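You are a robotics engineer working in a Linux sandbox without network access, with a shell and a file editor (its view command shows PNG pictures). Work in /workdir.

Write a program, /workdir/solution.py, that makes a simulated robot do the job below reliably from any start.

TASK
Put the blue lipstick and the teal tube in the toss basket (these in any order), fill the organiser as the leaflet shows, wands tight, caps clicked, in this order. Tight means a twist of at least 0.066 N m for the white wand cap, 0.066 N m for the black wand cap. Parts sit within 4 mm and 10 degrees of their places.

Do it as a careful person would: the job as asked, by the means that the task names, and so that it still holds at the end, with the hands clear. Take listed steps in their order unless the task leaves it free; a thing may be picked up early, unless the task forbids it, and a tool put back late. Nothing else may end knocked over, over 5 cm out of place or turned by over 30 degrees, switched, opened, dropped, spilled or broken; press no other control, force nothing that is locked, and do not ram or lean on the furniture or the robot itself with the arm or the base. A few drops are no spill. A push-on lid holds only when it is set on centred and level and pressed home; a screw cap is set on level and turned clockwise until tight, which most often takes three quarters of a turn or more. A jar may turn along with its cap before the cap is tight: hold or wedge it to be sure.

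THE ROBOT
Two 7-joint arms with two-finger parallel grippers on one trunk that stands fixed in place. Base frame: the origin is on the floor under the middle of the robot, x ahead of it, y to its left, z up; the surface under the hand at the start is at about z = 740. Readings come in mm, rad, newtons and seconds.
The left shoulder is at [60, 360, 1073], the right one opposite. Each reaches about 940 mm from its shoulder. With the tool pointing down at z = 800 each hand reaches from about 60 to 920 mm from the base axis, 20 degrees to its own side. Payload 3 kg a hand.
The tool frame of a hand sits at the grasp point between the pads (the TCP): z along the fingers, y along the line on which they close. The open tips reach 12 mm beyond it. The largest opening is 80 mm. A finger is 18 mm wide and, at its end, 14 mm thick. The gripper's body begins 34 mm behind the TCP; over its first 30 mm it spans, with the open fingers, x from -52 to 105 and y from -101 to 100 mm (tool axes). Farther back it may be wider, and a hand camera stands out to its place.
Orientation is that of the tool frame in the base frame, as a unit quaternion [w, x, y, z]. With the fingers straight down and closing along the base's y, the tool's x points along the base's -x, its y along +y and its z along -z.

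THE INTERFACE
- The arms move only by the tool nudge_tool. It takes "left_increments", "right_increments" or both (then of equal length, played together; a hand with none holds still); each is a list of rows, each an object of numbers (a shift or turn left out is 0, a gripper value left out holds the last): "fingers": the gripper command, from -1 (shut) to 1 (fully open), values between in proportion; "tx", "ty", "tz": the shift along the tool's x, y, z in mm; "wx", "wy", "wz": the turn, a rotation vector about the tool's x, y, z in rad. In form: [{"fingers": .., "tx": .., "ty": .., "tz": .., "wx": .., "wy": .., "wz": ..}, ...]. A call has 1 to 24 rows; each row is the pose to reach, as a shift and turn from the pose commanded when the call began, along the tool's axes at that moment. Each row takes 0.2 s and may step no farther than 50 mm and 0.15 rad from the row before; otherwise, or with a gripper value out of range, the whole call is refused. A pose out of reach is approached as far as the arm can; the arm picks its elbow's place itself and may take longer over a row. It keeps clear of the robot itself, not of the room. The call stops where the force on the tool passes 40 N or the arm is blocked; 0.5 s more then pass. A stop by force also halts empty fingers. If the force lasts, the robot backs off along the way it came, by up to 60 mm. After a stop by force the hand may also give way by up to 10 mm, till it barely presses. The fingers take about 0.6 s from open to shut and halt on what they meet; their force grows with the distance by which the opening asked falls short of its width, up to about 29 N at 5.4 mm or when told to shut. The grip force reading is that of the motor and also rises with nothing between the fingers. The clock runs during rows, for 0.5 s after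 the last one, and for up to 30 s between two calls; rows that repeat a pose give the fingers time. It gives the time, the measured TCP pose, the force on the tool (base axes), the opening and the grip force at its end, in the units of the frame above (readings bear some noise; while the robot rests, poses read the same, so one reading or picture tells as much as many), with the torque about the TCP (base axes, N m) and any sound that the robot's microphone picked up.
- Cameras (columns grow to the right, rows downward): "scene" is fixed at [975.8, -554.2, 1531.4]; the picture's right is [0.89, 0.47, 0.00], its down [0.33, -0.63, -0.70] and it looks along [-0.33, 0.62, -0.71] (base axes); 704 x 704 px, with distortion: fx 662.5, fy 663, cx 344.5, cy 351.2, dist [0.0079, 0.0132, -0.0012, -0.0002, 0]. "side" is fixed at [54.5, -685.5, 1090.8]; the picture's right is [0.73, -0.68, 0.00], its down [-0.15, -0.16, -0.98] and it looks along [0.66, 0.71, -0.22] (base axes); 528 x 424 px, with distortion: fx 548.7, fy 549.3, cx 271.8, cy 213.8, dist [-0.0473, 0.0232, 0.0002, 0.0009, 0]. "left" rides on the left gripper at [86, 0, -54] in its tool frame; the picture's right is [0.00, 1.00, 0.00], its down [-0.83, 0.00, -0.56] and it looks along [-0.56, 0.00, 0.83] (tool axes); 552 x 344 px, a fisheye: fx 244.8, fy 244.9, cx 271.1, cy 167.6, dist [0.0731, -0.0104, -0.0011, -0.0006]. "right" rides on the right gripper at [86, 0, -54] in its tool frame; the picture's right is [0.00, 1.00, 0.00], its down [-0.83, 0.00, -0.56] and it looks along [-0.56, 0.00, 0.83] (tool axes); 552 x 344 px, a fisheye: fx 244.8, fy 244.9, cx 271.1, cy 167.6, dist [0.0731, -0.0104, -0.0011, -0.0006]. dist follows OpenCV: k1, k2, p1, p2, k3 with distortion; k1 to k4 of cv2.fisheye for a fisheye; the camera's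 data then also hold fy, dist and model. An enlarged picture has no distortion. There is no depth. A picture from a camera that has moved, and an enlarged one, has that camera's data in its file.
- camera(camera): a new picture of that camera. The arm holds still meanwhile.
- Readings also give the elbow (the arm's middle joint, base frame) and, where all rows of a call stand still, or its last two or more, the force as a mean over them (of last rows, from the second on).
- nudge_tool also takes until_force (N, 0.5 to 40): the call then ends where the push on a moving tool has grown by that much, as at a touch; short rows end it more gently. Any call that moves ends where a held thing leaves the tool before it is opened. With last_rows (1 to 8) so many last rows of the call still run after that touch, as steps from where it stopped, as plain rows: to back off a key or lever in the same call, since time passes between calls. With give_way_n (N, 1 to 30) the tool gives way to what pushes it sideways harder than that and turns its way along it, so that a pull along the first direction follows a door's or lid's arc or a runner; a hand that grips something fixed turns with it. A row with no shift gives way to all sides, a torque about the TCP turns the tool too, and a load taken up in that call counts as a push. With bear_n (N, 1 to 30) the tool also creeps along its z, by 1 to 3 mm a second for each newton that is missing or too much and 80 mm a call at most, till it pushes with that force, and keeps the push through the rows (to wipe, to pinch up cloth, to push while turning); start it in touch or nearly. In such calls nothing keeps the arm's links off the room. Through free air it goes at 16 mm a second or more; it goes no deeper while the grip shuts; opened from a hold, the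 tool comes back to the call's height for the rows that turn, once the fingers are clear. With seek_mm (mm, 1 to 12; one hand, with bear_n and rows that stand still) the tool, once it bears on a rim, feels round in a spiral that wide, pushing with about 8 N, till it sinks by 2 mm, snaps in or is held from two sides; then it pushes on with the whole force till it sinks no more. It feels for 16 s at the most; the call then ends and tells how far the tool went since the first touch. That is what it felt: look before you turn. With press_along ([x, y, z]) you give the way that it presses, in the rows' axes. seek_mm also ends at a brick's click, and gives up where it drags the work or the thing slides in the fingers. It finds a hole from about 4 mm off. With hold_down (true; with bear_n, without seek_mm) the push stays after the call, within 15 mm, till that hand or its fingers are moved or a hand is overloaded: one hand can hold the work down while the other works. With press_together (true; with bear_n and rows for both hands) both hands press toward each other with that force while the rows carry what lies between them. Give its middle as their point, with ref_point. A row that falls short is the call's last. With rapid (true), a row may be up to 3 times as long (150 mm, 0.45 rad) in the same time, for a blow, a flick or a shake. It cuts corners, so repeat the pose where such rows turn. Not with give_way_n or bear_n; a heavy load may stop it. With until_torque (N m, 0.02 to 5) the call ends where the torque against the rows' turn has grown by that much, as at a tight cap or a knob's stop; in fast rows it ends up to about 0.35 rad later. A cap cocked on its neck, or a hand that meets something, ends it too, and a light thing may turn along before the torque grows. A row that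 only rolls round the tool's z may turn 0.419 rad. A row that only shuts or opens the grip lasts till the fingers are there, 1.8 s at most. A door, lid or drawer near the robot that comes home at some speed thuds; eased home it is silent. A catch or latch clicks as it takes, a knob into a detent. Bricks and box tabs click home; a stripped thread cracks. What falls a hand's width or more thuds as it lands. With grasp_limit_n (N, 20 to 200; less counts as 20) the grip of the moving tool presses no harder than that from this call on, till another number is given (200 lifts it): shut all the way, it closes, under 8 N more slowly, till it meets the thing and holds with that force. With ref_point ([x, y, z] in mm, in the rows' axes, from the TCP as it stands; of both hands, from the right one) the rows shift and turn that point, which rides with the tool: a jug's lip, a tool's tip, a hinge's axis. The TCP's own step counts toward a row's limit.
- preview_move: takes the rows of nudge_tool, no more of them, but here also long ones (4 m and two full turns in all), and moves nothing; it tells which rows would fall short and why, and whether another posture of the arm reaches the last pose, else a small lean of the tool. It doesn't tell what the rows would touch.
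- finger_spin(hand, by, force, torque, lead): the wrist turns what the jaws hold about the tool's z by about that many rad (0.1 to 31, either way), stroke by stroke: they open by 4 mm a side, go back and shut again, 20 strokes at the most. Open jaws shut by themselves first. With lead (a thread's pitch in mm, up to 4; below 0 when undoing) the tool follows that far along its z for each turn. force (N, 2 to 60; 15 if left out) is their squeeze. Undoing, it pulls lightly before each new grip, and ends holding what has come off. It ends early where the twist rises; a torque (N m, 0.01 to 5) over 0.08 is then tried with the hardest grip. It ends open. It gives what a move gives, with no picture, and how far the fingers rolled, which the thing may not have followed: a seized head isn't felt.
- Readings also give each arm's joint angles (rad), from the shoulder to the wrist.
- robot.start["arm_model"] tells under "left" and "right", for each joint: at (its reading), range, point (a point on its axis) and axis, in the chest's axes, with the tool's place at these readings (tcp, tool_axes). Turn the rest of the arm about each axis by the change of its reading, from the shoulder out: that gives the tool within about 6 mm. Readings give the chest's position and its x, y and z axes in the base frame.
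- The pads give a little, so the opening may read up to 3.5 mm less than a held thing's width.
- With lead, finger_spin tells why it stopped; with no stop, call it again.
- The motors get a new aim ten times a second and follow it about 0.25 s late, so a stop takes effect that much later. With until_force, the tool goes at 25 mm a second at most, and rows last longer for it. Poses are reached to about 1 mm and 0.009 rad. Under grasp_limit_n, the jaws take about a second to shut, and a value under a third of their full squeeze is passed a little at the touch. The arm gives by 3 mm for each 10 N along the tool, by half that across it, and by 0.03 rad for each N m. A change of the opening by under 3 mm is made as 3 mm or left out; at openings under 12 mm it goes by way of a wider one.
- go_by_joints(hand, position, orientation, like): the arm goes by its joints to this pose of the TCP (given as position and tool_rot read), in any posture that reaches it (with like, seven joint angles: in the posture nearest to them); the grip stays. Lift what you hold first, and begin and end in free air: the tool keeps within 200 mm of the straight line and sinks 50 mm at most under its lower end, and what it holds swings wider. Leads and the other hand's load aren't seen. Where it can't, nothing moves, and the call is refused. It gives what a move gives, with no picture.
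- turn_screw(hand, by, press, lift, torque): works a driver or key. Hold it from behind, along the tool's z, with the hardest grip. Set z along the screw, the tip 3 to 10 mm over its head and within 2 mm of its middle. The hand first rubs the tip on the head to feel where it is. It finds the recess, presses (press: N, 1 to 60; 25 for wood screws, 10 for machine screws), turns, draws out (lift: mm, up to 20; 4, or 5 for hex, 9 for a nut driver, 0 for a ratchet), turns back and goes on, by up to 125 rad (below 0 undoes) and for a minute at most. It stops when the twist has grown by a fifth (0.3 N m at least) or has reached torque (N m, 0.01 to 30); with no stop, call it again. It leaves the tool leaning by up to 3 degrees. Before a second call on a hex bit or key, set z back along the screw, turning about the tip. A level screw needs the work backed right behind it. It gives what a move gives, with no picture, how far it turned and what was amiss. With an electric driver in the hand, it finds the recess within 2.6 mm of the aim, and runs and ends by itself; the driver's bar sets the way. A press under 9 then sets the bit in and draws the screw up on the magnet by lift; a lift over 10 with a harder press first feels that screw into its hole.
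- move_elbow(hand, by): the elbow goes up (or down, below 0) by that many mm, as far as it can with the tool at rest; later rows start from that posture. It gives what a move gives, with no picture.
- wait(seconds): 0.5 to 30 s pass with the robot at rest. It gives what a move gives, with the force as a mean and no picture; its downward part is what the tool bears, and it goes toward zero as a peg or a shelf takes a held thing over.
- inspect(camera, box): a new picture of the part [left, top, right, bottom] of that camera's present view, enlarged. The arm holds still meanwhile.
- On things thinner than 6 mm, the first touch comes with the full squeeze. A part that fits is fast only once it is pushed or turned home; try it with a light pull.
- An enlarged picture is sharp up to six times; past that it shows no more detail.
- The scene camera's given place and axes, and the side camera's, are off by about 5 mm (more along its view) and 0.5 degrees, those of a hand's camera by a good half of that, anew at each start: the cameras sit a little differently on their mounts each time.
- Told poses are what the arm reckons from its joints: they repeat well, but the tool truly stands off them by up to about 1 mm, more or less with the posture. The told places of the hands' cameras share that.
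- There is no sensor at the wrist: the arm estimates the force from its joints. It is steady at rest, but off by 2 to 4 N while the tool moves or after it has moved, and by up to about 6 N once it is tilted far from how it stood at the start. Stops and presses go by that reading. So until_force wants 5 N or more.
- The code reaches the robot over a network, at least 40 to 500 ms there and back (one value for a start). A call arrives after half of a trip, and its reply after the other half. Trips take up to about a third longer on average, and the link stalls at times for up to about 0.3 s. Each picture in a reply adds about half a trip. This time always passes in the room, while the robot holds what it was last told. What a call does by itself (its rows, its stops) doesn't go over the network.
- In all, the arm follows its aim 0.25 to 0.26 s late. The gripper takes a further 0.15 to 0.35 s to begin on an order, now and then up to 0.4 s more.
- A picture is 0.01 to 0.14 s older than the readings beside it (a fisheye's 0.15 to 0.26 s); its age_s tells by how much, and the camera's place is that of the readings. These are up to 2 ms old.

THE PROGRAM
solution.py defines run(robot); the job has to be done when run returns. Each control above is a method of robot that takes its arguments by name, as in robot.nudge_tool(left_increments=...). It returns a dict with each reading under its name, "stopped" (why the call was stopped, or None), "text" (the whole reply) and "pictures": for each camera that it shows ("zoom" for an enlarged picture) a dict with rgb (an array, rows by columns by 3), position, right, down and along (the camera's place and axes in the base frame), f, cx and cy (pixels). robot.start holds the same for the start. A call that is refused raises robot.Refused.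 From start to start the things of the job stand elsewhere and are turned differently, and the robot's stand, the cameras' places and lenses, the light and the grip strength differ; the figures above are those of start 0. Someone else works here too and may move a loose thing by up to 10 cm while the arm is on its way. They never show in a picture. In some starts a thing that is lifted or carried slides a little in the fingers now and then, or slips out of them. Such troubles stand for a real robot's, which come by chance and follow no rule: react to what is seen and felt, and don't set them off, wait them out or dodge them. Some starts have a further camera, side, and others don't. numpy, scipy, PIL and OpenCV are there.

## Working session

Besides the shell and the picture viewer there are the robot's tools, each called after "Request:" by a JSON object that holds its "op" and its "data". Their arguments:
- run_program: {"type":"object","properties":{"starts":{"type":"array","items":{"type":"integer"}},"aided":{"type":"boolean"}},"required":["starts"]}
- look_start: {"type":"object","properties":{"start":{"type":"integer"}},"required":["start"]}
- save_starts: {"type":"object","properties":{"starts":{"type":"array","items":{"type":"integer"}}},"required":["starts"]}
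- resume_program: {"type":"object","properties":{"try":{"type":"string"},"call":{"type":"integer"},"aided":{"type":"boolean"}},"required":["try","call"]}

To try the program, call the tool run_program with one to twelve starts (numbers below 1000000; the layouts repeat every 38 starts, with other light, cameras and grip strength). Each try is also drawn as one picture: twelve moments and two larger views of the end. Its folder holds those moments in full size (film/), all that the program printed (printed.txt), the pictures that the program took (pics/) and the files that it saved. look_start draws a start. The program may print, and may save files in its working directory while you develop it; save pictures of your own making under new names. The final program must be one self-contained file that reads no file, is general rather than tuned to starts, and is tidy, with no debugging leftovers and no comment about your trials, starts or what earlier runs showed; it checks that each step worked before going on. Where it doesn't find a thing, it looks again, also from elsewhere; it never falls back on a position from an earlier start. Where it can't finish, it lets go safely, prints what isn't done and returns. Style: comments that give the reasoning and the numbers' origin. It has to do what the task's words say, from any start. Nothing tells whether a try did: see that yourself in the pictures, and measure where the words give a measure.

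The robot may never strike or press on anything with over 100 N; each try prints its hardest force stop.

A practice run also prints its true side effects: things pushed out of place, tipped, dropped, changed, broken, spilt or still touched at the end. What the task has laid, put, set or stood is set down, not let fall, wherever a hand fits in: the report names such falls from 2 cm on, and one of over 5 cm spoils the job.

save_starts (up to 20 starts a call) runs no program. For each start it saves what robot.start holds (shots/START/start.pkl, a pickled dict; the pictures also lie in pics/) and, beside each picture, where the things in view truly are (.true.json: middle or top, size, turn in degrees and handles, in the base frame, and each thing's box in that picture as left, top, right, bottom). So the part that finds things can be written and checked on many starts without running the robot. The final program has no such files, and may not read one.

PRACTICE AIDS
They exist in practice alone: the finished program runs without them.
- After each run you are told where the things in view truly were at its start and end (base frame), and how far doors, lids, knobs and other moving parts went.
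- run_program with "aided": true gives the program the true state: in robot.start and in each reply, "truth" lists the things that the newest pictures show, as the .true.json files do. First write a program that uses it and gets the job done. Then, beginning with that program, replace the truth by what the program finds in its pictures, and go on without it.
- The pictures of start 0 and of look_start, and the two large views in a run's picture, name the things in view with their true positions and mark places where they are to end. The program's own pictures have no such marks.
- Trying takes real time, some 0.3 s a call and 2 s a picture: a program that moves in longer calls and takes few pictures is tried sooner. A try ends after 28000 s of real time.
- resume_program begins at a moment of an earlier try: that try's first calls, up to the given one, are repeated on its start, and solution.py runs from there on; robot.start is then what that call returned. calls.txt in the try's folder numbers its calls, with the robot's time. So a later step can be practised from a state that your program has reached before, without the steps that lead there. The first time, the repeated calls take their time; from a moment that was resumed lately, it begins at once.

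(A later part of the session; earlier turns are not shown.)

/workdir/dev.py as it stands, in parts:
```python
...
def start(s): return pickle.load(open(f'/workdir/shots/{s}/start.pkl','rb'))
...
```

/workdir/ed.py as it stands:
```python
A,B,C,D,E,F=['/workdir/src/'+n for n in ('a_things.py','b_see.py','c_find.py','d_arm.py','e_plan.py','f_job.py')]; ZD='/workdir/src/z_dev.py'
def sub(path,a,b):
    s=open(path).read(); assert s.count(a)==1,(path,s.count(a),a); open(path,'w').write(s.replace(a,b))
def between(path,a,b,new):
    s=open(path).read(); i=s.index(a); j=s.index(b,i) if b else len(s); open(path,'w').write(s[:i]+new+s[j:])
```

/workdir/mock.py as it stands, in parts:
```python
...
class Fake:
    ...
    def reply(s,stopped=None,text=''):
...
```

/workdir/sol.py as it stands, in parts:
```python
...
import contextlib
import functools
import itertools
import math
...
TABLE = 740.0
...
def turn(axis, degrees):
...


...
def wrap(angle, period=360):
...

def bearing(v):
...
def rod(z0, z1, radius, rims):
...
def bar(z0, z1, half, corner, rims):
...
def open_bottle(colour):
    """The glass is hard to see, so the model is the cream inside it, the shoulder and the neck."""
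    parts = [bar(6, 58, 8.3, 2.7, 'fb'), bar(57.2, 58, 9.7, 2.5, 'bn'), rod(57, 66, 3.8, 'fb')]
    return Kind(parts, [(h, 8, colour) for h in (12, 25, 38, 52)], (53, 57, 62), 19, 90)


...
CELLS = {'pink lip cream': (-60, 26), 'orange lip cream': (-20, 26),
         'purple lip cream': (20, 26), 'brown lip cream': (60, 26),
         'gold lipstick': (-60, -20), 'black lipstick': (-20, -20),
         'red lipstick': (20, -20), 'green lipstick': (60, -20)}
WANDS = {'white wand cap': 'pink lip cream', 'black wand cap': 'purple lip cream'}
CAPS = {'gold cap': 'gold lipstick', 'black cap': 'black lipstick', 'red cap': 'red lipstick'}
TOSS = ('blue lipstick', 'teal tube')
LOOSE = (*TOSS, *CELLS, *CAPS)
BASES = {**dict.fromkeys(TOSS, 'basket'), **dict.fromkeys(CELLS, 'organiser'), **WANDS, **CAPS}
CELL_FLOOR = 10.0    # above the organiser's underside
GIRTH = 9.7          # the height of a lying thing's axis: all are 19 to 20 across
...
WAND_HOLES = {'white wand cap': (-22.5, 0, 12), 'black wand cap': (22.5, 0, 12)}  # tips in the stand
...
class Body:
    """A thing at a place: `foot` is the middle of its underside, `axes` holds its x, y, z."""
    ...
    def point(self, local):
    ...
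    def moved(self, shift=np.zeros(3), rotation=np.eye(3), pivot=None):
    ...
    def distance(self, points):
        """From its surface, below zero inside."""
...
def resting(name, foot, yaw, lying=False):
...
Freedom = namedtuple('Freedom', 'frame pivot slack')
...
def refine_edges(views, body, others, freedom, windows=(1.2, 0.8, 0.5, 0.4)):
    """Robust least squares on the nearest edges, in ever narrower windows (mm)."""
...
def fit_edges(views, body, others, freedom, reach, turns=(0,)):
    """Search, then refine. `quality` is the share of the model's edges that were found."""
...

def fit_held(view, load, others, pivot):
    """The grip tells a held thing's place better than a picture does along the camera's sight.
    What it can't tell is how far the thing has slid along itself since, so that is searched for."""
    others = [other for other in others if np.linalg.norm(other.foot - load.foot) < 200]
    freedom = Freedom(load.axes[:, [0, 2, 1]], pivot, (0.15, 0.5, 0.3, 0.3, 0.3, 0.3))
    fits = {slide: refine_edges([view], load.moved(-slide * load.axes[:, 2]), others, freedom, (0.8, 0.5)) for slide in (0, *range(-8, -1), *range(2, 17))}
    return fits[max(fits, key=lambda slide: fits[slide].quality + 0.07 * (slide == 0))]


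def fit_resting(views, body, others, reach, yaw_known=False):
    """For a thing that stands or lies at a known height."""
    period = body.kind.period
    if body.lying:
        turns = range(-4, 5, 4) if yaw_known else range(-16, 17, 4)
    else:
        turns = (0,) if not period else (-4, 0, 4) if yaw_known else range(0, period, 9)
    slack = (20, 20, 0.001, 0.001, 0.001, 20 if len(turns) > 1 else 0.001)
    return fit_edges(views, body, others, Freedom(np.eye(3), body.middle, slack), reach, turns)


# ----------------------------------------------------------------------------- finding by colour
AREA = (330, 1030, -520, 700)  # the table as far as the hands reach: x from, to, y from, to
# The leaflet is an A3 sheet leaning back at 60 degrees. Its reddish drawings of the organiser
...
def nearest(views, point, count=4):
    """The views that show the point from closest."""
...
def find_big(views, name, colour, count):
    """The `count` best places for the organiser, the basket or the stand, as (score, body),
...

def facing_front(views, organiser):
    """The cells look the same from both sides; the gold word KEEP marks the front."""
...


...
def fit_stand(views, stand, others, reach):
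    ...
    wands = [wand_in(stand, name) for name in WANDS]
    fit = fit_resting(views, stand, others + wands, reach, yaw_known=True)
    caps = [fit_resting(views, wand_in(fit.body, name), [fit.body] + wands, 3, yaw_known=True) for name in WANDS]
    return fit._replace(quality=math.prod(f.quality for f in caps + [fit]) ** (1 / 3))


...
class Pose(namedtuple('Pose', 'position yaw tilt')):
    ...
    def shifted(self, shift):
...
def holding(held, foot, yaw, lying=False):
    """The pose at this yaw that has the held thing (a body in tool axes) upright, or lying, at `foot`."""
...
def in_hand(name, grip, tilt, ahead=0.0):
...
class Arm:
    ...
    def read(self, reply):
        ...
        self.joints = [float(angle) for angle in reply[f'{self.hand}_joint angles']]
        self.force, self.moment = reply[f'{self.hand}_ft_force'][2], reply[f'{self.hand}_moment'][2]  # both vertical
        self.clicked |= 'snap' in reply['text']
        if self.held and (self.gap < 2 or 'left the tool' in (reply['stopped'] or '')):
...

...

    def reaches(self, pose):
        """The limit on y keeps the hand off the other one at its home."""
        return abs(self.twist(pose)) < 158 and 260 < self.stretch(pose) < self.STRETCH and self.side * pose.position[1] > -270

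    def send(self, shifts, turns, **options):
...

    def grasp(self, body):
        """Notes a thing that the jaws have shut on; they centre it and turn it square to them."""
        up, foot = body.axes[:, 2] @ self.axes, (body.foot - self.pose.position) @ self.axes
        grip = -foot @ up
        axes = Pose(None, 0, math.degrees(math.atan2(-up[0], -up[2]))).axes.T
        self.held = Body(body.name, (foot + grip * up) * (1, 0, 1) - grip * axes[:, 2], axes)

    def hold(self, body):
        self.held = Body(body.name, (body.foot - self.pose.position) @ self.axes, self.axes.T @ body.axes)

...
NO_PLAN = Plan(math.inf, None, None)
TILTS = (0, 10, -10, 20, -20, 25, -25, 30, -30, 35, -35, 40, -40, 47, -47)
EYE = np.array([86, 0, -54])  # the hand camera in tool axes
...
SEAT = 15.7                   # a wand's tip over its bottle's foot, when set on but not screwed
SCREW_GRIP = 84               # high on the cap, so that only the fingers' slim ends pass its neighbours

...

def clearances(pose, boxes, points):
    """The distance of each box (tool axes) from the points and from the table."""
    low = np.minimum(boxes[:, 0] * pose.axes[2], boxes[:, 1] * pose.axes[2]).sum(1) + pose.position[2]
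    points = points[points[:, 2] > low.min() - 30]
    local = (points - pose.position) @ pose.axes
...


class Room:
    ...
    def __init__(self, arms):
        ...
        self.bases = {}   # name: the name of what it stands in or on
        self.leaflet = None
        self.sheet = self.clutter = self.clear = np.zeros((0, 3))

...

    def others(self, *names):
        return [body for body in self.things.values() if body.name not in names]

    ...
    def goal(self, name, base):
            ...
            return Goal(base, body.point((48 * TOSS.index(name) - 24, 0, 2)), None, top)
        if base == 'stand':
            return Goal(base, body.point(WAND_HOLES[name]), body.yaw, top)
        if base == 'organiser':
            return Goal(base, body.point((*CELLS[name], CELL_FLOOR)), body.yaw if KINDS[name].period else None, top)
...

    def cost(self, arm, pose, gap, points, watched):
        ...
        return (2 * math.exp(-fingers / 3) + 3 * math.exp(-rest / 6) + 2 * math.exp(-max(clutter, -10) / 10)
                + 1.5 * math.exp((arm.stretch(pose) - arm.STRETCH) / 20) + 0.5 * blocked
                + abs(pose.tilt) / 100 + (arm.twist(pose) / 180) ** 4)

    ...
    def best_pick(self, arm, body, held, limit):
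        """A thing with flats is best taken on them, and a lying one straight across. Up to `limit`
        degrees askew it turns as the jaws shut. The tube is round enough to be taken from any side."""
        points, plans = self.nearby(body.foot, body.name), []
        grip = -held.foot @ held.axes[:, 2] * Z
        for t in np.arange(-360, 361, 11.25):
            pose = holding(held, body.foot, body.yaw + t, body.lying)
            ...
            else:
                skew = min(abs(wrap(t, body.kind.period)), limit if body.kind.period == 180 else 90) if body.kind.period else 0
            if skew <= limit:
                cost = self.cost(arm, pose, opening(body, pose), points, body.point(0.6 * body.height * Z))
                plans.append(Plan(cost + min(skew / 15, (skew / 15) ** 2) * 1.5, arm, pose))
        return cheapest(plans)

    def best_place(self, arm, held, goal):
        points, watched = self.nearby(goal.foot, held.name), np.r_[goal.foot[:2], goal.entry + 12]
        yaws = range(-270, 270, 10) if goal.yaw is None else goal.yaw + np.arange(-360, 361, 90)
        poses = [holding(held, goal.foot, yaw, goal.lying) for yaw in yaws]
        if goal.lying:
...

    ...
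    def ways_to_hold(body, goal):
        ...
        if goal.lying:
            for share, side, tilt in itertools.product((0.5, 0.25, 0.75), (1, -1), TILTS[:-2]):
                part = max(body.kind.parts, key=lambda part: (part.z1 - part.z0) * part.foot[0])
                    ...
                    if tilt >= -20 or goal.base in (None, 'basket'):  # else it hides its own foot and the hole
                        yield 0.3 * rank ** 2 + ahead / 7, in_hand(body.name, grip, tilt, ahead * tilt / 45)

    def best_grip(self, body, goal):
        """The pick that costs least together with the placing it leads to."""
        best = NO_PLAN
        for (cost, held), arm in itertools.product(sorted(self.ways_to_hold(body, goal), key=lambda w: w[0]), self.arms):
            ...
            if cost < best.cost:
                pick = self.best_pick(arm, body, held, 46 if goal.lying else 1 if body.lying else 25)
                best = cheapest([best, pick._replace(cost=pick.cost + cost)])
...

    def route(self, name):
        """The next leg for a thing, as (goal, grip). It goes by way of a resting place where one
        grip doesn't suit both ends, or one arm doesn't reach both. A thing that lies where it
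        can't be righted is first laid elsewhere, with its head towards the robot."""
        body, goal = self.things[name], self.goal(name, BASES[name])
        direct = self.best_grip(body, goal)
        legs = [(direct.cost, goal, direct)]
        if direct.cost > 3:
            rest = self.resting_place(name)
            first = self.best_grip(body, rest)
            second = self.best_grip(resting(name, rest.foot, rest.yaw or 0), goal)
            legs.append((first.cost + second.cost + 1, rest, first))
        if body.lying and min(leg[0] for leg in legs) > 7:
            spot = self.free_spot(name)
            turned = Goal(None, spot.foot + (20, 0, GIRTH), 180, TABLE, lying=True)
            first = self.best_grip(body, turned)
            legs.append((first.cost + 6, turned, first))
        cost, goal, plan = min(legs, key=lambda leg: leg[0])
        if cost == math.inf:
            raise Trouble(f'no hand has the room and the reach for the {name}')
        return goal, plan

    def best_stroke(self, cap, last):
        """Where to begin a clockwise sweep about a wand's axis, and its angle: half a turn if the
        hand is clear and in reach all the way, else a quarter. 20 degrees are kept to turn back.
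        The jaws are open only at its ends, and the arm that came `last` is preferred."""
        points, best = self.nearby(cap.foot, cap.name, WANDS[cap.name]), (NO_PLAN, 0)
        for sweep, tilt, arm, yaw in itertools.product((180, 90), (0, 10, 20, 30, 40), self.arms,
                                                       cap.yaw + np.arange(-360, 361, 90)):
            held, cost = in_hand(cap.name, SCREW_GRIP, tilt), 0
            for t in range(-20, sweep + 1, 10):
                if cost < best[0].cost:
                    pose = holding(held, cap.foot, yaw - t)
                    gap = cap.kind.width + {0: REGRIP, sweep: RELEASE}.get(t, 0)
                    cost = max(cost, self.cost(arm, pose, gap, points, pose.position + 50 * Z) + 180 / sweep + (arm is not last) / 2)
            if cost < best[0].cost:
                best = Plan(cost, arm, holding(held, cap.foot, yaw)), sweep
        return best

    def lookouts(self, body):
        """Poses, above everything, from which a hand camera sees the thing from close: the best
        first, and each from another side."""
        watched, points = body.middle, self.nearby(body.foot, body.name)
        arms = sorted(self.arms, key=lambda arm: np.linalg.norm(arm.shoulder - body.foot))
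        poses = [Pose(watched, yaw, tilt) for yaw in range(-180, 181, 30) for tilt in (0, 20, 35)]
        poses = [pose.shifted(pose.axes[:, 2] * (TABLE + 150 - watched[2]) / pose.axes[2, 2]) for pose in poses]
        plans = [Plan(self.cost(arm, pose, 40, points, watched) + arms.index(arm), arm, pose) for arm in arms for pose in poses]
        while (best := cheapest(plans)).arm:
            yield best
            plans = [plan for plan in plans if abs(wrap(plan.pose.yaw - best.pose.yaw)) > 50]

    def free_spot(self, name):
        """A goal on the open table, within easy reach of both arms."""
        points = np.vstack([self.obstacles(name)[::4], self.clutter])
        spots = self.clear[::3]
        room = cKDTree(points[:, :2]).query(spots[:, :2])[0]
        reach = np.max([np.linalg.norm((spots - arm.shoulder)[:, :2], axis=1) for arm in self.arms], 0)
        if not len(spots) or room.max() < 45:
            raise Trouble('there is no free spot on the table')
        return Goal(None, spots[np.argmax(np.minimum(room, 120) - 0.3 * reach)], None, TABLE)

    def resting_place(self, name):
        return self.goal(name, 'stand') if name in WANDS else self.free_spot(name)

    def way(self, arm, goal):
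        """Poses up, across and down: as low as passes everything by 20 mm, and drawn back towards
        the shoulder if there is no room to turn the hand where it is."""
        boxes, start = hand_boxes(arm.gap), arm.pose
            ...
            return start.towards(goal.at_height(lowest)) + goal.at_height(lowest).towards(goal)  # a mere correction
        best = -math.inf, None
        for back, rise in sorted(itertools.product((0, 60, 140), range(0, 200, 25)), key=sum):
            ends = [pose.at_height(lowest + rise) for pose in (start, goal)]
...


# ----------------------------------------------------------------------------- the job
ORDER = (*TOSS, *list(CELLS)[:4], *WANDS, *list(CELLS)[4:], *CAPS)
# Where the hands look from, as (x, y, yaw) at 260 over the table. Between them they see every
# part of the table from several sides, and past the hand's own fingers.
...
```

View /workdir/v/a.png

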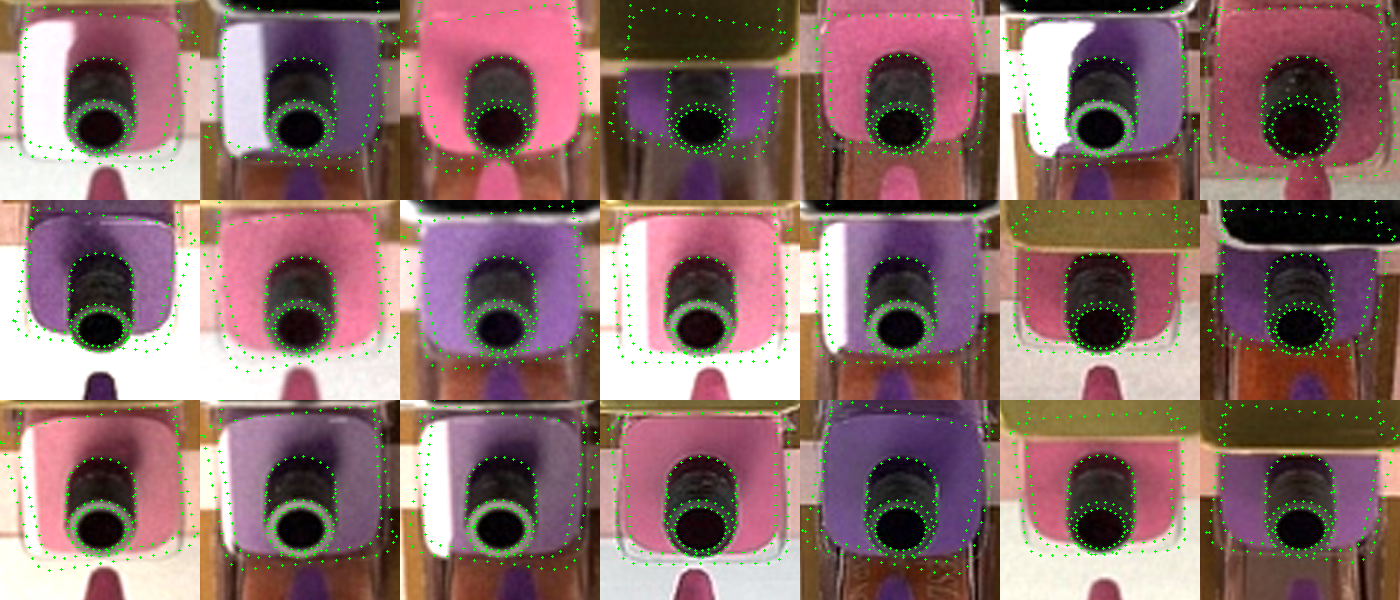

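```bash
cd /workdir; cp -r src /tmp/src_020; python - <<'EOF'
from ed import *
# ---- things
sub(A,'''    """The glass is hard to see, so the model is the cream inside it, the shoulder and the neck."""
    parts = [bar(6, 58, 8.3, 2.7, 'fb'), bar(57.2, 58, 9.7, 2.5, 'bn'), rod(57, 66, 3.8, 'fb')]
''','''    """The glass is hard to see, so the model is the cream, the shoulder, the neck and its mouth."""
    parts = [bar(6, 58, 8.3, 2.7, 'fb'), bar(57.2, 58, 9.7, 2.5, 'bn'), rod(57, 66, 3.8, 'fbn'), rod(65.9, 66, 2.8, 'bn')]
''')
sub(A,'''LOOSE = (*TOSS, *CELLS, *CAPS)
''','''LOOSE = (*TOSS, *CELLS, *CAPS)
ORDER = (*TOSS, *list(CELLS)[:4], *WANDS, *list(CELLS)[4:], *CAPS)
''')
sub(F,'''ORDER = (*TOSS, *list(CELLS)[:4], *WANDS, *list(CELLS)[4:], *CAPS)
''','')
# ---- seeing
between(B,'def fit_held(',None,'''def fit_held(view, load, others, pivot):
    """The grip tells a held thing's place better than a picture does along the camera's sight.
    What it can't tell is how far the thing has slid along itself since, nor its lean of a degree
    or so towards one finger, so these are searched for; what is known already gets a head start."""
    others = [other for other in others if np.linalg.norm(other.foot - load.foot) < 200]
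    freedom = Freedom(load.axes[:, [0, 2, 1]], pivot, (0.15, 0.5, 0.3, 0.3, 0.3, 0.3))

    def best(known, guesses):
        fits = [refine_edges([view], body, others, freedom, (0.8, 0.5)) for body in (known, *guesses)]
        return max(fits, key=lambda fit: fit.quality + 0.07 * (fit is fits[0]))

    slid = best(load, [load.moved(-slide * load.axes[:, 2]) for slide in range(-8, 17) if abs(slide) > 1]).body
    return best(slid, [slid.moved(rotation=turn(slid.axes[:, 0], lean), pivot=pivot) for lean in (-1, 1)])


def fit_resting(views, body, others, reach, spin=4):
    """For a thing that stands or lies at a known height, and may have turned by `spin`."""
    spin = min(spin, 16 if body.lying else body.kind.period / 2)
    turns = np.linspace(-spin, spin, 2 * math.ceil(spin / (4 if spin < 20 else 9)) + 1)
    slack = (20, 20, 0.001, 0.001, 0.001, 20 if spin else 0.001)
    return fit_edges(views, body, others, Freedom(np.eye(3), body.middle, slack), reach, turns)
''')
sub(C,"others + wands, reach, yaw_known=True)","others + wands, reach)")
sub(C,"[fit.body] + wands, 3, yaw_known=True)","[fit.body] + wands, 3)")
sub(C,'''def facing_front(''','''def fit_big(views, name, colour, known, contents):
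    """The organiser or the basket: the best by its edges of the likely places and the known one.
    The organiser's ends look alike, so it is taken to have turned by less than a quarter."""
    guesses = [body for _, body in find_big(views, name, colour, 3)]
    if known:
        guesses = [known] + [resting(name, body.foot, known.yaw + wrap(body.yaw - known.yaw, 180)) for body in guesses]
    fits = [fit_resting(nearest(views, body.foot), body, contents, 9) for body in guesses]
    return max(fits, key=lambda fit: fit.quality)


def facing_front(''')
# ---- arm
sub(D,'''    def grasp(self, body):
        """Notes a thing that the jaws have shut on; they centre it and turn it square to them."""
        up, foot = body.axes[:, 2] @ self.axes, (body.foot - self.pose.position) @ self.axes
        grip = -foot @ up
        axes = Pose(None, 0, math.degrees(math.atan2(-up[0], -up[2]))).axes.T
        self.held = Body(body.name, (foot + grip * up) * (1, 0, 1) - grip * axes[:, 2], axes)
''','''    def grasp(self, body):
        """Notes a thing that the jaws have shut on, and tells whether they are on its flats. They
        centre it, and in that case have turned it square. The pads give by up to 2.5 mm."""
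        up, foot = body.axes[:, 2] @ self.axes, (body.foot - self.pose.position) @ self.axes
        grip, square = -foot @ up, abs(self.gap - body.kind.width) < 2.5
        axes = Pose(None, 0, math.degrees(math.atan2(-up[0], -up[2]))).axes.T if square else self.axes.T @ body.axes
        self.held = Body(body.name, (foot + grip * up) * (1, 0, 1) - grip * axes[:, 2], axes)
        return square
''')
sub(D,"        self.force, self.moment = reply[f'{self.hand}_ft_force'][2], reply[f'{self.hand}_moment'][2]  # both vertical\n","        self.force = reply[f'{self.hand}_ft_force'][2]  # its vertical part\n")
sub(D,'''    def reaches(self, pose):
        """The limit on y keeps the hand off the other one at its home."""
        return abs(self.twist(pose)) < 158 and 260 < self.stretch(pose) < self.STRETCH and self.side * pose.position[1] > -270
''','''    def leeway(self, pose):
        """How much farther it could go: outwards, and across towards the other hand at its home."""
        return min(self.STRETCH - self.stretch(pose), 270 + self.side * pose.position[1])

    def reaches(self, pose):
        return abs(self.twist(pose)) < 158 and self.stretch(pose) > 260 and self.leeway(pose) > 0
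''')
# ---- planner
sub(E,"TILTS = (0, 10, -10, 20,","TILTS = (0, 5, 10, -10, 15, 20,")
sub(E,"EYE = ","""HARD = 8                      # a plan that costs more than this is worth clearing the way for
EYE = """)
sub(E,"1.5 * math.exp((arm.stretch(pose) - arm.STRETCH) / 20)","1.5 * math.exp(-arm.leeway(pose) / 20)")
sub(E,'''        self.leaflet = None
''','''        self.holes = {}   # wand: the goal that puts it back in the stand
        self.leaflet = None
''')
sub(E,'''    def others(self, *names):''','''    def without(self, *names):
        """A copy to plan in."""
        room = copy.copy(self)
        room.things = {body.name: body for body in self.others(*names)}
        return room

    def loose(self):
        """The names of the things that are on the bare table."""
        return [name for name in ORDER if name in self.things and name not in self.bases]

    def others(self, *names):''')
sub(A,"import functools\n","import copy\nimport functools\n")
sub(E,'''        if base == 'stand':
            return Goal(base, body.point(WAND_HOLES[name]), body.yaw, top)
''','')
sub(E,'''        yaws = range(-270, 270, 10) if goal.yaw is None else goal.yaw + np.arange(-360, 361, 90)
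''','''        if goal.yaw is None:  # the steps include those square to the rows, between which the hand just fits
            yaws = self.things['organiser'].yaw % 10 + np.arange(-270, 270, 10)
        else:
            yaws = goal.yaw + np.arange(-360, 361, 90)
''')
sub(E,'''        """A thing with flats is best taken on them, and a lying one straight across. Up to `limit`
        degrees askew it turns as the jaws shut. The tube is round enough to be taken from any side."""''','''        """A thing with flats is best taken on them, and a lying one straight across, but may be
        taken up to `limit` degrees askew. The tube is round enough to be taken from any side."""''')
sub(E,"skew = min(abs(wrap(t, body.kind.period)), limit if body.kind.period == 180 else 90) if body.kind.period else 0","skew = min(abs(wrap(t, body.kind.period)), 25 if body.kind.period == 180 else 45) if body.kind.period else 0")
sub(E,"        for t in np.arange(-360, 361, 11.25):","        for t in np.arange(-360, 361, 9):")
sub(E,"plans.append(Plan(cost + min(skew / 15, (skew / 15) ** 2) * 1.5, arm, pose))","plans.append(Plan(cost + min(1.5 * (skew / 15) ** 2, 1 + skew / 30), arm, pose))")
sub(E,"for share, side, tilt in itertools.product((0.5, 0.25, 0.75), (1, -1), TILTS[:-2]):","for share, side, tilt in itertools.product((0.5, 0.25, 0.75), (1, -1), range(-40, 41, 10)):")
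sub(E,'''                        yield 0.3 * rank ** 2 + ahead / 7, in_hand(body.name, grip, tilt, ahead * tilt / 45)
''','''                        yield 0.3 * rank ** 2 + ahead / 7, in_hand(body.name, grip, tilt, ahead * tilt / 45)
        if body.name in WANDS.values() and not body.lying and not goal.base:
            for tilt in range(0, 41, 2):  # by the neck, with the pads' lowest corner just over the shoulder
                yield 2.5, in_hand(body.name, 58.7 + 12 * math.cos(math.radians(tilt)) + 9 * math.sin(math.radians(tilt)), tilt)
''')
sub(E,"46 if goal.lying else 1 if body.lying else 25)","46 if goal.lying else 1 if body.lying else 25 if goal.base else 45)")
between(E,"    def route(self, name):","    def best_stroke(",'''    def route(self, name):
        """The next leg for a thing, as (goal, grip) with the cost of all legs. It goes by way of a
        resting place where one grip doesn't suit both ends, or one arm doesn't reach both. A thing
        that lies where it can't be righted is first laid elsewhere, with its head towards the robot."""
        body, goal = self.things[name], self.goal(name, BASES[name])
        legs = [(goal, self.best_grip(body, goal))]
        if legs[0][1].cost > 3 and self.bases.get(name) != 'stand':
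            rest = self.resting_place(name)
            first = self.best_grip(body, rest)
            second = self.best_grip(resting(name, rest.foot, rest.yaw or 0), goal)
            legs.append((rest, first._replace(cost=first.cost + second.cost + 1)))
        if body.lying and min(plan.cost for _, plan in legs) > 7:
            turned = Goal(None, self.free_spot(name).foot + (20, 0, GIRTH), 180, TABLE, lying=True)
            first = self.best_grip(body, turned)
            legs.append((turned, first._replace(cost=first.cost + 5)))
        return min(legs, key=lambda leg: leg[1].cost)

    def aside(self, name):
        """Likewise, to get a thing out of the way."""
        body, spot = self.things[name], self.free_spot(name)
        goal = spot._replace(foot=spot.foot + (20, 0, GIRTH), yaw=180, lying=True) if body.lying else spot
        return goal, self.best_grip(body, goal)

''')
sub(E,'''        if body.lying and min(plan.cost for _, plan in legs) > 7:
            turned = Goal(None, self.free_spot(name).foot + (20, 0, GIRTH), 180, TABLE, lying=True)
            first = self.best_grip(body, turned)
''','''        if body.lying and min(plan.cost for _, plan in legs) > 7:
            turned, first = self.aside(name)
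''')
sub(E,'''        """Likewise, to get a thing out of the way."""''','''        """The leg that takes a thing to a free spot as it is, standing or lying."""''')
between(E,"    def best_stroke(","    def lookouts(",'''    def best_stroke(self, cap, last):
        """Where to begin a clockwise sweep about a wand's axis, and its angle: half a turn if the
        hand is clear and in reach all the way, else a quarter. 10 degrees are kept to turn back.
        The jaws are open only at its ends, where they should not face a neighbour, since those
        stand a mm off. The arm that came `last` is preferred."""
        points, best = self.nearby(cap.foot, cap.name, WANDS[cap.name]), (NO_PLAN, 0)
        for sweep, tilt, arm, yaw in itertools.product((180, 90), (0, 10, 20, 30, 40), self.arms,
                                                       cap.yaw + np.arange(-360, 361, 90)):
            held, cost = in_hand(cap.name, SCREW_GRIP, tilt), 0
            extra = 180 / sweep + (arm is not last) / 2 + abs(wrap(yaw - self.things['organiser'].yaw, 180)) / 90
            for t in range(-10, sweep + 1, 10):
                if cost < best[0].cost:
                    pose = holding(held, cap.foot, yaw - t)
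                    gap = cap.kind.width + {0: REGRIP, sweep: RELEASE}.get(t, 0)
                    cost = max(cost, self.cost(arm, pose, gap, points, pose.position + 50 * Z) + extra)
            if cost < best[0].cost:
                best = Plan(cost, arm, holding(held, cap.foot, yaw)), sweep
        return best

    def best_hook(self):
        """How to drag the empty organiser towards the robot, as (plan, gap, shift). A finger dips
        8 mm into each of two cells, near the line of the pull so that it doesn't turn. A finger of
        18 mm fits a cell of 21 at up to 10 degrees of tilt."""
        organiser, best = self.things['organiser'], (NO_PLAN, 0, None)
        points = self.nearby(organiser.foot, 'organiser')
        cells = [organiser.point((*cell, organiser.height - 4)) for cell in CELLS.values()]
        pairs = [(a, b) for a, b in itertools.combinations(cells, 2) if np.linalg.norm(b - a) < 50]
        for aside in (0, -30, 30):
            way = turn(Z, aside) @ -X
            if (organiser.moved(PULL * way).distance(points) < np.minimum(organiser.distance(points), 8)).any():
                continue
            for (a, b), arm, tilt, t in itertools.product(pairs, self.arms, (0, 5, 10), range(-270, 271, 180)):
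                pose = Pose((a + b) / 2, bearing(b - a) + t, tilt)
                pose, gap = pose.shifted(-8 * pose.axes[:, 2]), np.linalg.norm(b - a) - 14
                cost = abs(aside) / 15 + tilt / 10 + abs(np.cross(way, pose.position - organiser.foot)[2]) / 30
                if cost < best[0].cost:
                    cost += max(self.cost(arm, pose.shifted(s * PULL * way), gap, points, pose.position) for s in (0, 0.5, 1))
                if cost < best[0].cost:
                    best = Plan(cost, arm, pose), gap, PULL * way
        return best

    def rehearsal(self):
        """For each step: the name, the goal, and the room as it will be when its turn comes."""
        room = self.without()
        for name in ORDER:
            goal = room.goal(name, BASES[name])
            yield name, goal, room
            room.things[name] = resting(name, goal.foot, goal.yaw or 0)

    def organiser_is_awkward(self):
        """Whether, where it stands, some step would leave the hands little room or reach."""
        for name, goal, room in self.without(*LOOSE).rehearsal():
            placed = resting(name, goal.foot, goal.yaw or 0)
            costs = (cost + room.best_place(arm, held, goal).cost for cost, held in self.ways_to_hold(placed, goal) for arm in self.arms)
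            if name not in TOSS and all(cost > 3 for cost in costs):
                return True
            if name in WANDS and room.best_stroke(placed, None)[0].cost > 5:
                return True
        return False

    def hemmed_in(self):
        """The things that will be much harder to take once the steps before them are done."""
        names = []
        for name, goal, room in self.rehearsal():
            if name in self.loose() and (later := room.route(name)[1].cost) > 4:
                spot, now = self.aside(name)
                if now.cost + room.best_grip(resting(name, spot.foot, 0), goal).cost + 2 < later:
                    names.append(name)
        return names

    def blockers(self, cost_of, name):
        """The fewest loose things without which a move on `name` is no longer hard, nearest first.
        `cost_of` gives that move's cost in a room."""
        if cost_of(self) < HARD:
            return []
        names = [other for other in self.loose() if other != name]
        bearable = max(HARD, cost_of(self.without(*names)) + 2)
        for other in sorted(names, key=lambda n: -np.linalg.norm(self.things[n].foot - self.things[name].foot)):
            if cost_of(self.without(*set(names) - {other})) <= bearable:
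                names.remove(other)
        return sorted(names, key=lambda n: self.things[n].foot[0])

''')
sub(E,"is no longer hard, nearest first.","is no longer hard, from the front.")
sub(E,"SCREW_GRIP = ","""PULL = 46                     # the organiser may be moved by up to 50 mm
SCREW_GRIP = """)
sub(E,"return self.goal(name, 'stand') if name in WANDS else self.free_spot(name)","return self.holes[name] if name in WANDS else self.free_spot(name)")
sub(E,'''        """Poses up, across and down: as low as passes everything by 20 mm, and drawn back towards
        the shoulder if there is no room to turn the hand where it is."""''','''        """Poses up, across and down: as low as passes all that is known by 20 mm and any small thing
        that has been moved unseen, and drawn back towards the shoulder if there is no room to turn
        the hand where it is."""''')
sub(E,'''        best = -math.inf, None
''','''        lowest = max(lowest, TABLE + 105 - min(depths(pose, boxes).min() for pose in (start, goal)))
        best = -math.inf, None
''')
sub(E,'''def clearances(pose, boxes, points):
    """The distance of each box (tool axes) from the points and from the table."""
    low = np.minimum(boxes[:, 0] * pose.axes[2], boxes[:, 1] * pose.axes[2]).sum(1) + pose.position[2]
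''','''def depths(pose, boxes):
    """The height of the lowest corner of each box (tool axes), counted from the TCP."""
    return np.minimum(boxes[:, 0] * pose.axes[2], boxes[:, 1] * pose.axes[2]).sum(1)


def clearances(pose, boxes, points):
    """The distance of each box from the points and from the table."""
    low = depths(pose, boxes) + pose.position[2]
''')
EOF
grep -n "yaw_known" src/*.py | grep -v f_job
```

```text
(no output)
```

```bash
cd /workdir && ls && wc -l src/* && cat build.py ed.py && cat src/a_things.py
```

```text
__pycache__
build.py
dev.py
ed.py
kp.py
leaflets.pkl
lg.py
lib0.py
mock.py
mont.py
mounts.pkl
o1.txt
o2.txt
off.py
pics
runs
sh.py
shots
sol.py
solution.py
src
start0
summ.py
t1.py
t10.py
t11.py
t12.py
t13.py
t14.py
t15.py
t16.py
t17.py
t18.py
t2.py
t20.py
t21.py
t22.py
t23.py
t24.py
t25.py
t26.py
t27.py
t3.py
t4.py
t5.py
t6.py
t7.py
t8.py
t9.py
t_cal.py
t_cal2.py
t_col.py
top.py
v
   257 src/a_things.py
   227 src/b_see.py
   275 src/c_find.py
   190 src/d_arm.py
   338 src/e_plan.py
   370 src/f_job.py
    34 src/z_collect.py
    92 src/z_dev.py
    25 src/z_exp.py
    24 src/z_reach.py
  1832 total
import glob,sys
src=''.join(open(f).read() for f in sorted(glob.glob('/workdir/src/[a-y]_*.py')))
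open('/workdir/sol.py','w').write(src)
if len(sys.argv)>1:
    open('/workdir/solution.py','w').write(src+(open('/workdir/src/'+sys.argv[1]).read() if sys.argv[1]!='final' else ''))
A,B,C,D,E,F=['/workdir/src/'+n for n in ('a_things.py','b_see.py','c_find.py','d_arm.py','e_plan.py','f_job.py')]; ZD='/workdir/src/z_dev.py'
def sub(path,a,b):
    s=open(path).read(); assert s.count(a)==1,(path,s.count(a),a); open(path,'w').write(s.replace(a,b))
def between(path,a,b,new):
    s=open(path).read(); i=s.index(a); j=s.index(b,i) if b else len(s); open(path,'w').write(s[:i]+new+s[j:])
"""Sort the lip cosmetics: toss two, and fill the organiser as its leaflet shows.

The hand cameras do all the seeing. A survey finds the things by their colours, and the gold
frames of the organiser calibrate the cameras' mounts. Before every grip and every insertion
the edges of a solid model are fitted to a close picture. A planner picks the hand, its yaw and
its tilt by reach and clearance. Things are lowered by touch, and each step is checked.

Lengths are mm and angles degrees unless said otherwise; positions are in the base frame.
"""
import contextlib
import copy
import functools
import itertools
import math
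from collections import namedtuple

import cv2
import numpy as np
from scipy.optimize import least_squares
from scipy.spatial import cKDTree
from scipy.spatial.transform import Rotation

TABLE = 740.0
X, Y, Z = np.eye(3)
HANDS = ('left', 'right')


class Trouble(Exception):
    """A step did not work; the text says what was seen or felt."""


def turn(axis, degrees):
    return Rotation.from_rotvec(np.asarray(axis) * math.radians(degrees)).as_matrix()


def unit(v):
    return v / (np.linalg.norm(v, axis=-1, keepdims=True) + 1e-9)


def wrap(angle, period=360):
    return (angle + period / 2) % period - period / 2


def bearing(v):
    return math.degrees(math.atan2(v[1], v[0]))


def table_grid(xs, ys, height=0.0):
    x, y = np.meshgrid(xs, ys, indexing='ij')
    return np.stack([x, y, np.full(x.shape, TABLE + height)], -1)


# ----------------------------------------------------------------------------- the things
# A thing is a stack of parts along its own z. A part runs from height z0 to z1; its section
# is a rounded rectangle with the half sizes `foot` at z0 and `head` at z1. `rims` names the
# rims that make a sharp edge in a picture: 'f' the foot, 'b' and 'n' the back and the near half
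# of the head. All sizes were measured in close pictures.
Part = namedtuple('Part', 'z0 z1 foot head corner rims')
BEVEL = 0.3  # upper rims are rounded, which draws their outline in by this much
# `bands` are (height, radius, colour) on its side, `grips` the heights at which the TCP may
# take it, `width` what the pads meet there, `period` the turn after which it looks the same.
Kind = namedtuple('Kind', 'parts bands grips width period')


def rod(z0, z1, radius, rims):
    return Part(z0, z1, (radius, radius), (radius, radius), radius, rims)


def bar(z0, z1, half, corner, rims):
    return Part(z0, z1, (half, half), (half, half), corner, rims)


def open_lipstick(case, sleeve, top=68):
    """Taken by its sleeve, so that the pads never touch the soft bullet."""
    parts = [rod(0.6, 32, 9.9, 'fb'), rod(32, 54, 7.6, 'b'), rod(54, top, 6.1, 'f')]
    bands = [(8, 10, case), (24, 10, case), (44, 8, sleeve), (57, 4, 'bullet')]
    return Kind(parts, bands, (53, 58), 15.2, 0)


def lipstick_cap(colour):
    return Kind([rod(0, 44, 9.9, 'fb')], [(h, 10, colour) for h in (7, 22, 38)], (39, 43, 48), 20, 0)


def open_bottle(colour):
    """The glass is hard to see, so the model is the cream, the shoulder, the neck and its mouth."""
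    parts = [bar(6, 58, 8.3, 2.7, 'fb'), bar(57.2, 58, 9.7, 2.5, 'bn'), rod(57, 66, 3.8, 'fbn'), rod(65.9, 66, 2.8, 'bn')]
    return Kind(parts, [(h, 8, colour) for h in (12, 25, 38, 52)], (53, 57, 62), 19, 90)


def sealed_bottle(colour, cap):
    parts = [bar(6, 56.5, 8.2, 2.5, 'f'), bar(56.5, 98, 9.5, 3, 'fbn')]
    bands = [(12, 8, colour), (26, 8, colour), (42, 8, colour), (72, 9, cap), (90, 9, cap)]
    return Kind(parts, bands, (90, 94), 19, 90)


def wand(colour):
    parts = [rod(0, 12, 1.8, 'f'), rod(12, 46, 1.25, ''), bar(46, 86, 9.5, 3, 'fbn')]
    return Kind(parts, [(62, 9, colour), (72, 9, colour), (82, 9, colour)], (80, 83), 19, 90)


KINDS = {
    'blue lipstick': open_lipstick('blue', 'gold', top=60),
    'teal tube': Kind([rod(0, 18, 9.5, 'f'), Part(18, 82, (9, 9), (13.3, 0.7), 9, 'fb')],
                      [(24, 8, 'teal'), (45, 5, 'teal'), (68, 2, 'teal')], (58,), 12, 180),
    'pink lip cream': open_bottle('pink'),
    'purple lip cream': open_bottle('purple'),
    'orange lip cream': sealed_bottle('orange', 'gold'),
    'brown lip cream': sealed_bottle('brown', 'silver'),
    'white wand cap': wand('white'),
    'black wand cap': wand('black'),
    'gold lipstick': open_lipstick('gold', 'silver'),
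    'black lipstick': open_lipstick('black', 'gold'),
    'red lipstick': open_lipstick('red', 'gold'),
    'green lipstick': Kind([rod(0, 76, 9.9, 'fb')], [(h, 10, 'green') for h in (8, 20, 52, 68)], (70, 74), 20, 0),
    'gold cap': lipstick_cap('gold'),
    'black cap': lipstick_cap('black'),
    'red cap': lipstick_cap('red'),
    'organiser': Kind([Part(0, 30, (90, 50), (90, 50), 2, '')], [], (), 0, 360),
    'basket': Kind([Part(0, 54, (56, 33), (66, 42.5), 13, 'fbn')], [], (), 0, 180),
    'stand': Kind([Part(0, 58, (39, 18), (39, 18), 1, 'fbn')], [], (), 0, 360),
}

# The leaflet, read from the organiser's front (the side marked KEEP, its -y): the cell of each
# thing in the organiser's frame, and what goes on what.
CELLS = {'pink lip cream': (-60, 26), 'orange lip cream': (-20, 26),
         'purple lip cream': (20, 26), 'brown lip cream': (60, 26),
         'gold lipstick': (-60, -20), 'black lipstick': (-20, -20),
         'red lipstick': (20, -20), 'green lipstick': (60, -20)}
WANDS = {'white wand cap': 'pink lip cream', 'black wand cap': 'purple lip cream'}
CAPS = {'gold cap': 'gold lipstick', 'black cap': 'black lipstick', 'red cap': 'red lipstick'}
TOSS = ('blue lipstick', 'teal tube')
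LOOSE = (*TOSS, *CELLS, *CAPS)
ORDER = (*TOSS, *list(CELLS)[:4], *WANDS, *list(CELLS)[4:], *CAPS)
BASES = {**dict.fromkeys(TOSS, 'basket'), **dict.fromkeys(CELLS, 'organiser'), **WANDS, **CAPS}
CELL_FLOOR = 10.0    # above the organiser's underside
GIRTH = 9.7          # the height of a lying thing's axis: all are 19 to 20 across
FRAME_HALF = 13.6    # from a cell's middle to the middle of the 2 mm gold line round it
WAND_HOLES = {'white wand cap': (-22.5, 0, 12), 'black wand cap': (22.5, 0, 12)}  # tips in the stand


def section(half, corner, count):
    """Evenly spaced points round a rounded rectangle."""
    corner = min(corner, *half)
    angles = (np.arange(65) + 0.5) * math.pi / 32
    ring = np.stack([np.cos(angles), np.sin(angles)], 1)
    ring = np.sign(ring) * (np.array(half) - corner) + corner * ring
    run = np.r_[0, np.cumsum(np.linalg.norm(np.diff(ring, axis=0), axis=1))]
    at = np.arange(count) * run[-1] / count
    return np.stack([np.interp(at, run, ring[:, 0]), np.interp(at, run, ring[:, 1])], 1)


class Body:
    """A thing at a place: `foot` is the middle of its underside, `axes` holds its x, y, z."""

    def __init__(self, name, foot, axes=np.eye(3)):
        self.name, self.kind = name, KINDS[name]
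        self.foot, self.axes = np.array(foot, float), np.array(axes, float)
        self.height = self.kind.parts[-1].z1
        self.lying = bool(self.axes[2, 2] < 0.5)
        self.yaw = bearing(self.axes[:, 2 if self.lying else 0])  # of a lying thing: from its foot to its head
        self.middle = self.point(self.height / 2 * Z)

    def point(self, local):
        return self.foot + np.asarray(local, float) @ self.axes.T

    def local(self, points):
        return (np.asarray(points, float) - self.foot) @ self.axes

    def moved(self, shift=np.zeros(3), rotation=np.eye(3), pivot=None):
        pivot = self.foot if pivot is None else pivot
        return Body(self.name, pivot + rotation @ (self.foot - pivot) + shift, rotation @ self.axes)

    def distance(self, points):
        """From its surface, below zero inside."""
        p = self.local(points)
        nearest = np.inf
        for part in self.kind.parts:
            share = np.clip((p[..., 2:] - part.z0) / (part.z1 - part.z0), 0, 1)
            half = np.array(part.foot) * (1 - share) + np.array(part.head) * share
            corner = np.minimum(part.corner, half.min(-1))
            q = np.abs(p[..., :2]) - half + corner[..., None]
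            side = np.linalg.norm(np.maximum(q, 0), axis=-1) + np.minimum(q.max(-1), 0) - corner
            end = np.maximum(part.z0 - p[..., 2], p[..., 2] - part.z1)
            outside = np.hypot(np.maximum(side, 0), np.maximum(end, 0))
            nearest = np.minimum(nearest, outside + np.minimum(np.maximum(side, end), 0))
        return nearest

    def hides(self, points, eye):
        """Which of the points it hides from the eye: each ray is walked where it passes near."""
        size = math.hypot(self.height / 2, max(math.hypot(*p.head) for p in self.kind.parts))
        rays = unit(eye - points)
        along = ((self.middle - points) * rays).sum(1)
        near = np.linalg.norm(points + along[:, None] * rays - self.middle, axis=1) < size
        steps = np.maximum(along[near, None] + np.linspace(-size, size, 60), 1.0)
        hidden = np.zeros(len(points), bool)
        hidden[near] = (self.distance(points[near, None] + steps[..., None] * rays[near, None]) < -0.45).any(1)
        return hidden

    def edges(self, eye):
        """Points on its rims and on its outline as seen from the eye, and their tangents."""
        points, tangents = [], []
        if self.name == 'organiser':
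            for cell, side, along in itertools.product(CELLS.values(), (X, Y, -X, -Y), range(-9, 10, 3)):
                tangents.append(np.cross(Z, side))
                points.append(np.r_[cell, self.height] + FRAME_HALF * side + along * tangents[-1])
            return self.point(points), np.array(tangents) @ self.axes.T
        view = self.local(eye)[:2]
        for part in self.kind.parts:
            ends = []
            for z, half, bevel, back, near in ((part.z0, part.foot, 0, 'f', 'f'), (part.z1, part.head, BEVEL, 'b', 'n')):
                ring = np.c_[section(half, part.corner, 192), np.full(192, z)]
                sight = ring[:, :2] - view
                aside = np.arctan2(sight[:, 0] * view[1] - sight[:, 1] * view[0], -sight @ view)
                ends.append(ring[[aside.argmin(), aside.argmax()]])
                along = unit(np.roll(ring, -1, 0) - np.roll(ring, 1, 0))
                outward = np.cross(along, Z)
                sharp = np.where((outward[:, :2] * sight).sum(1) < 0, near in part.rims, back in part.rims)
                sharp &= np.arange(192) % (4 if max(half) > 5 else 8) == 0
                points += list((ring - bevel * (Z + outward))[sharp])
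                tangents += list(along[sharp])
            for low, high in zip(*ends):
                for share in np.linspace(0, 1, int((part.z1 - part.z0) / 2.5) + 3)[1:-1]:
                    points.append(low + share * (high - low))
                    tangents.append(unit(high - low))
        points, tangents = self.point(points), np.array(tangents) @ self.axes.T
        seen = ~self.hides(points, eye)
        return points[seen], tangents[seen]

    def skin(self):
        """Points on its surface, some 5 mm apart, for clearance checks. Bottles get their glass."""
        points = [(x, y, 30) for x in range(-80, 81, 10) for y in range(-40, 41, 10)] * (self.name == 'organiser')
        for part in self.kind.parts:
            for share in np.linspace(0, 1, int((part.z1 - part.z0) / 8) + 2):
                half = np.array(part.foot) * (1 - share) + np.array(part.head) * share
                half = np.maximum(half, 9.5) if 'cream' in self.name and half[0] > 5 else half
                ring = section(half, part.corner, max(12, int(half.sum() * 0.8)))
                points += [(*p, part.z0 + share * (part.z1 - part.z0)) for p in ring]
        return self.point(points)


def resting(name, foot, yaw, lying=False):
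    return Body(name, foot, turn(Z, yaw) @ turn(Y, 90 * lying))


def hand_boxes(gap):
    """The hand as boxes (low corner, high corner) in tool axes: the sizes given for it, made
    finer from pictures of one hand taken by the other. The first six are the fingers."""
    finger = [((-9, 0, -5), (9, 14, 12)), ((-10, 0, -14), (10, 20, -5)), ((-11, 0, -34), (11, 27, -14))]
    boxes = [np.array(box) + Y * gap / 2 for box in finger]
    boxes += [np.sort(box * (1, -1, 1), axis=0) for box in boxes]
    boxes += [((-21, -101, -50), (21, 101, -34)), ((-26, -101, -75), (26, 101, -50)),
              ((-33, -101, -105), (33, 101, -75)),                                   # body
              ((-52, -25, -80), (-20, 25, -41)),                                     # box on its back
              ((76, -17, -85), (106, 17, -47)), ((20, -13, -102), (90, 13, -66)),    # camera, stalk
              ((-62, -62, -280), (62, 62, -100))]                                    # wrist
    return np.array(boxes, float)
```

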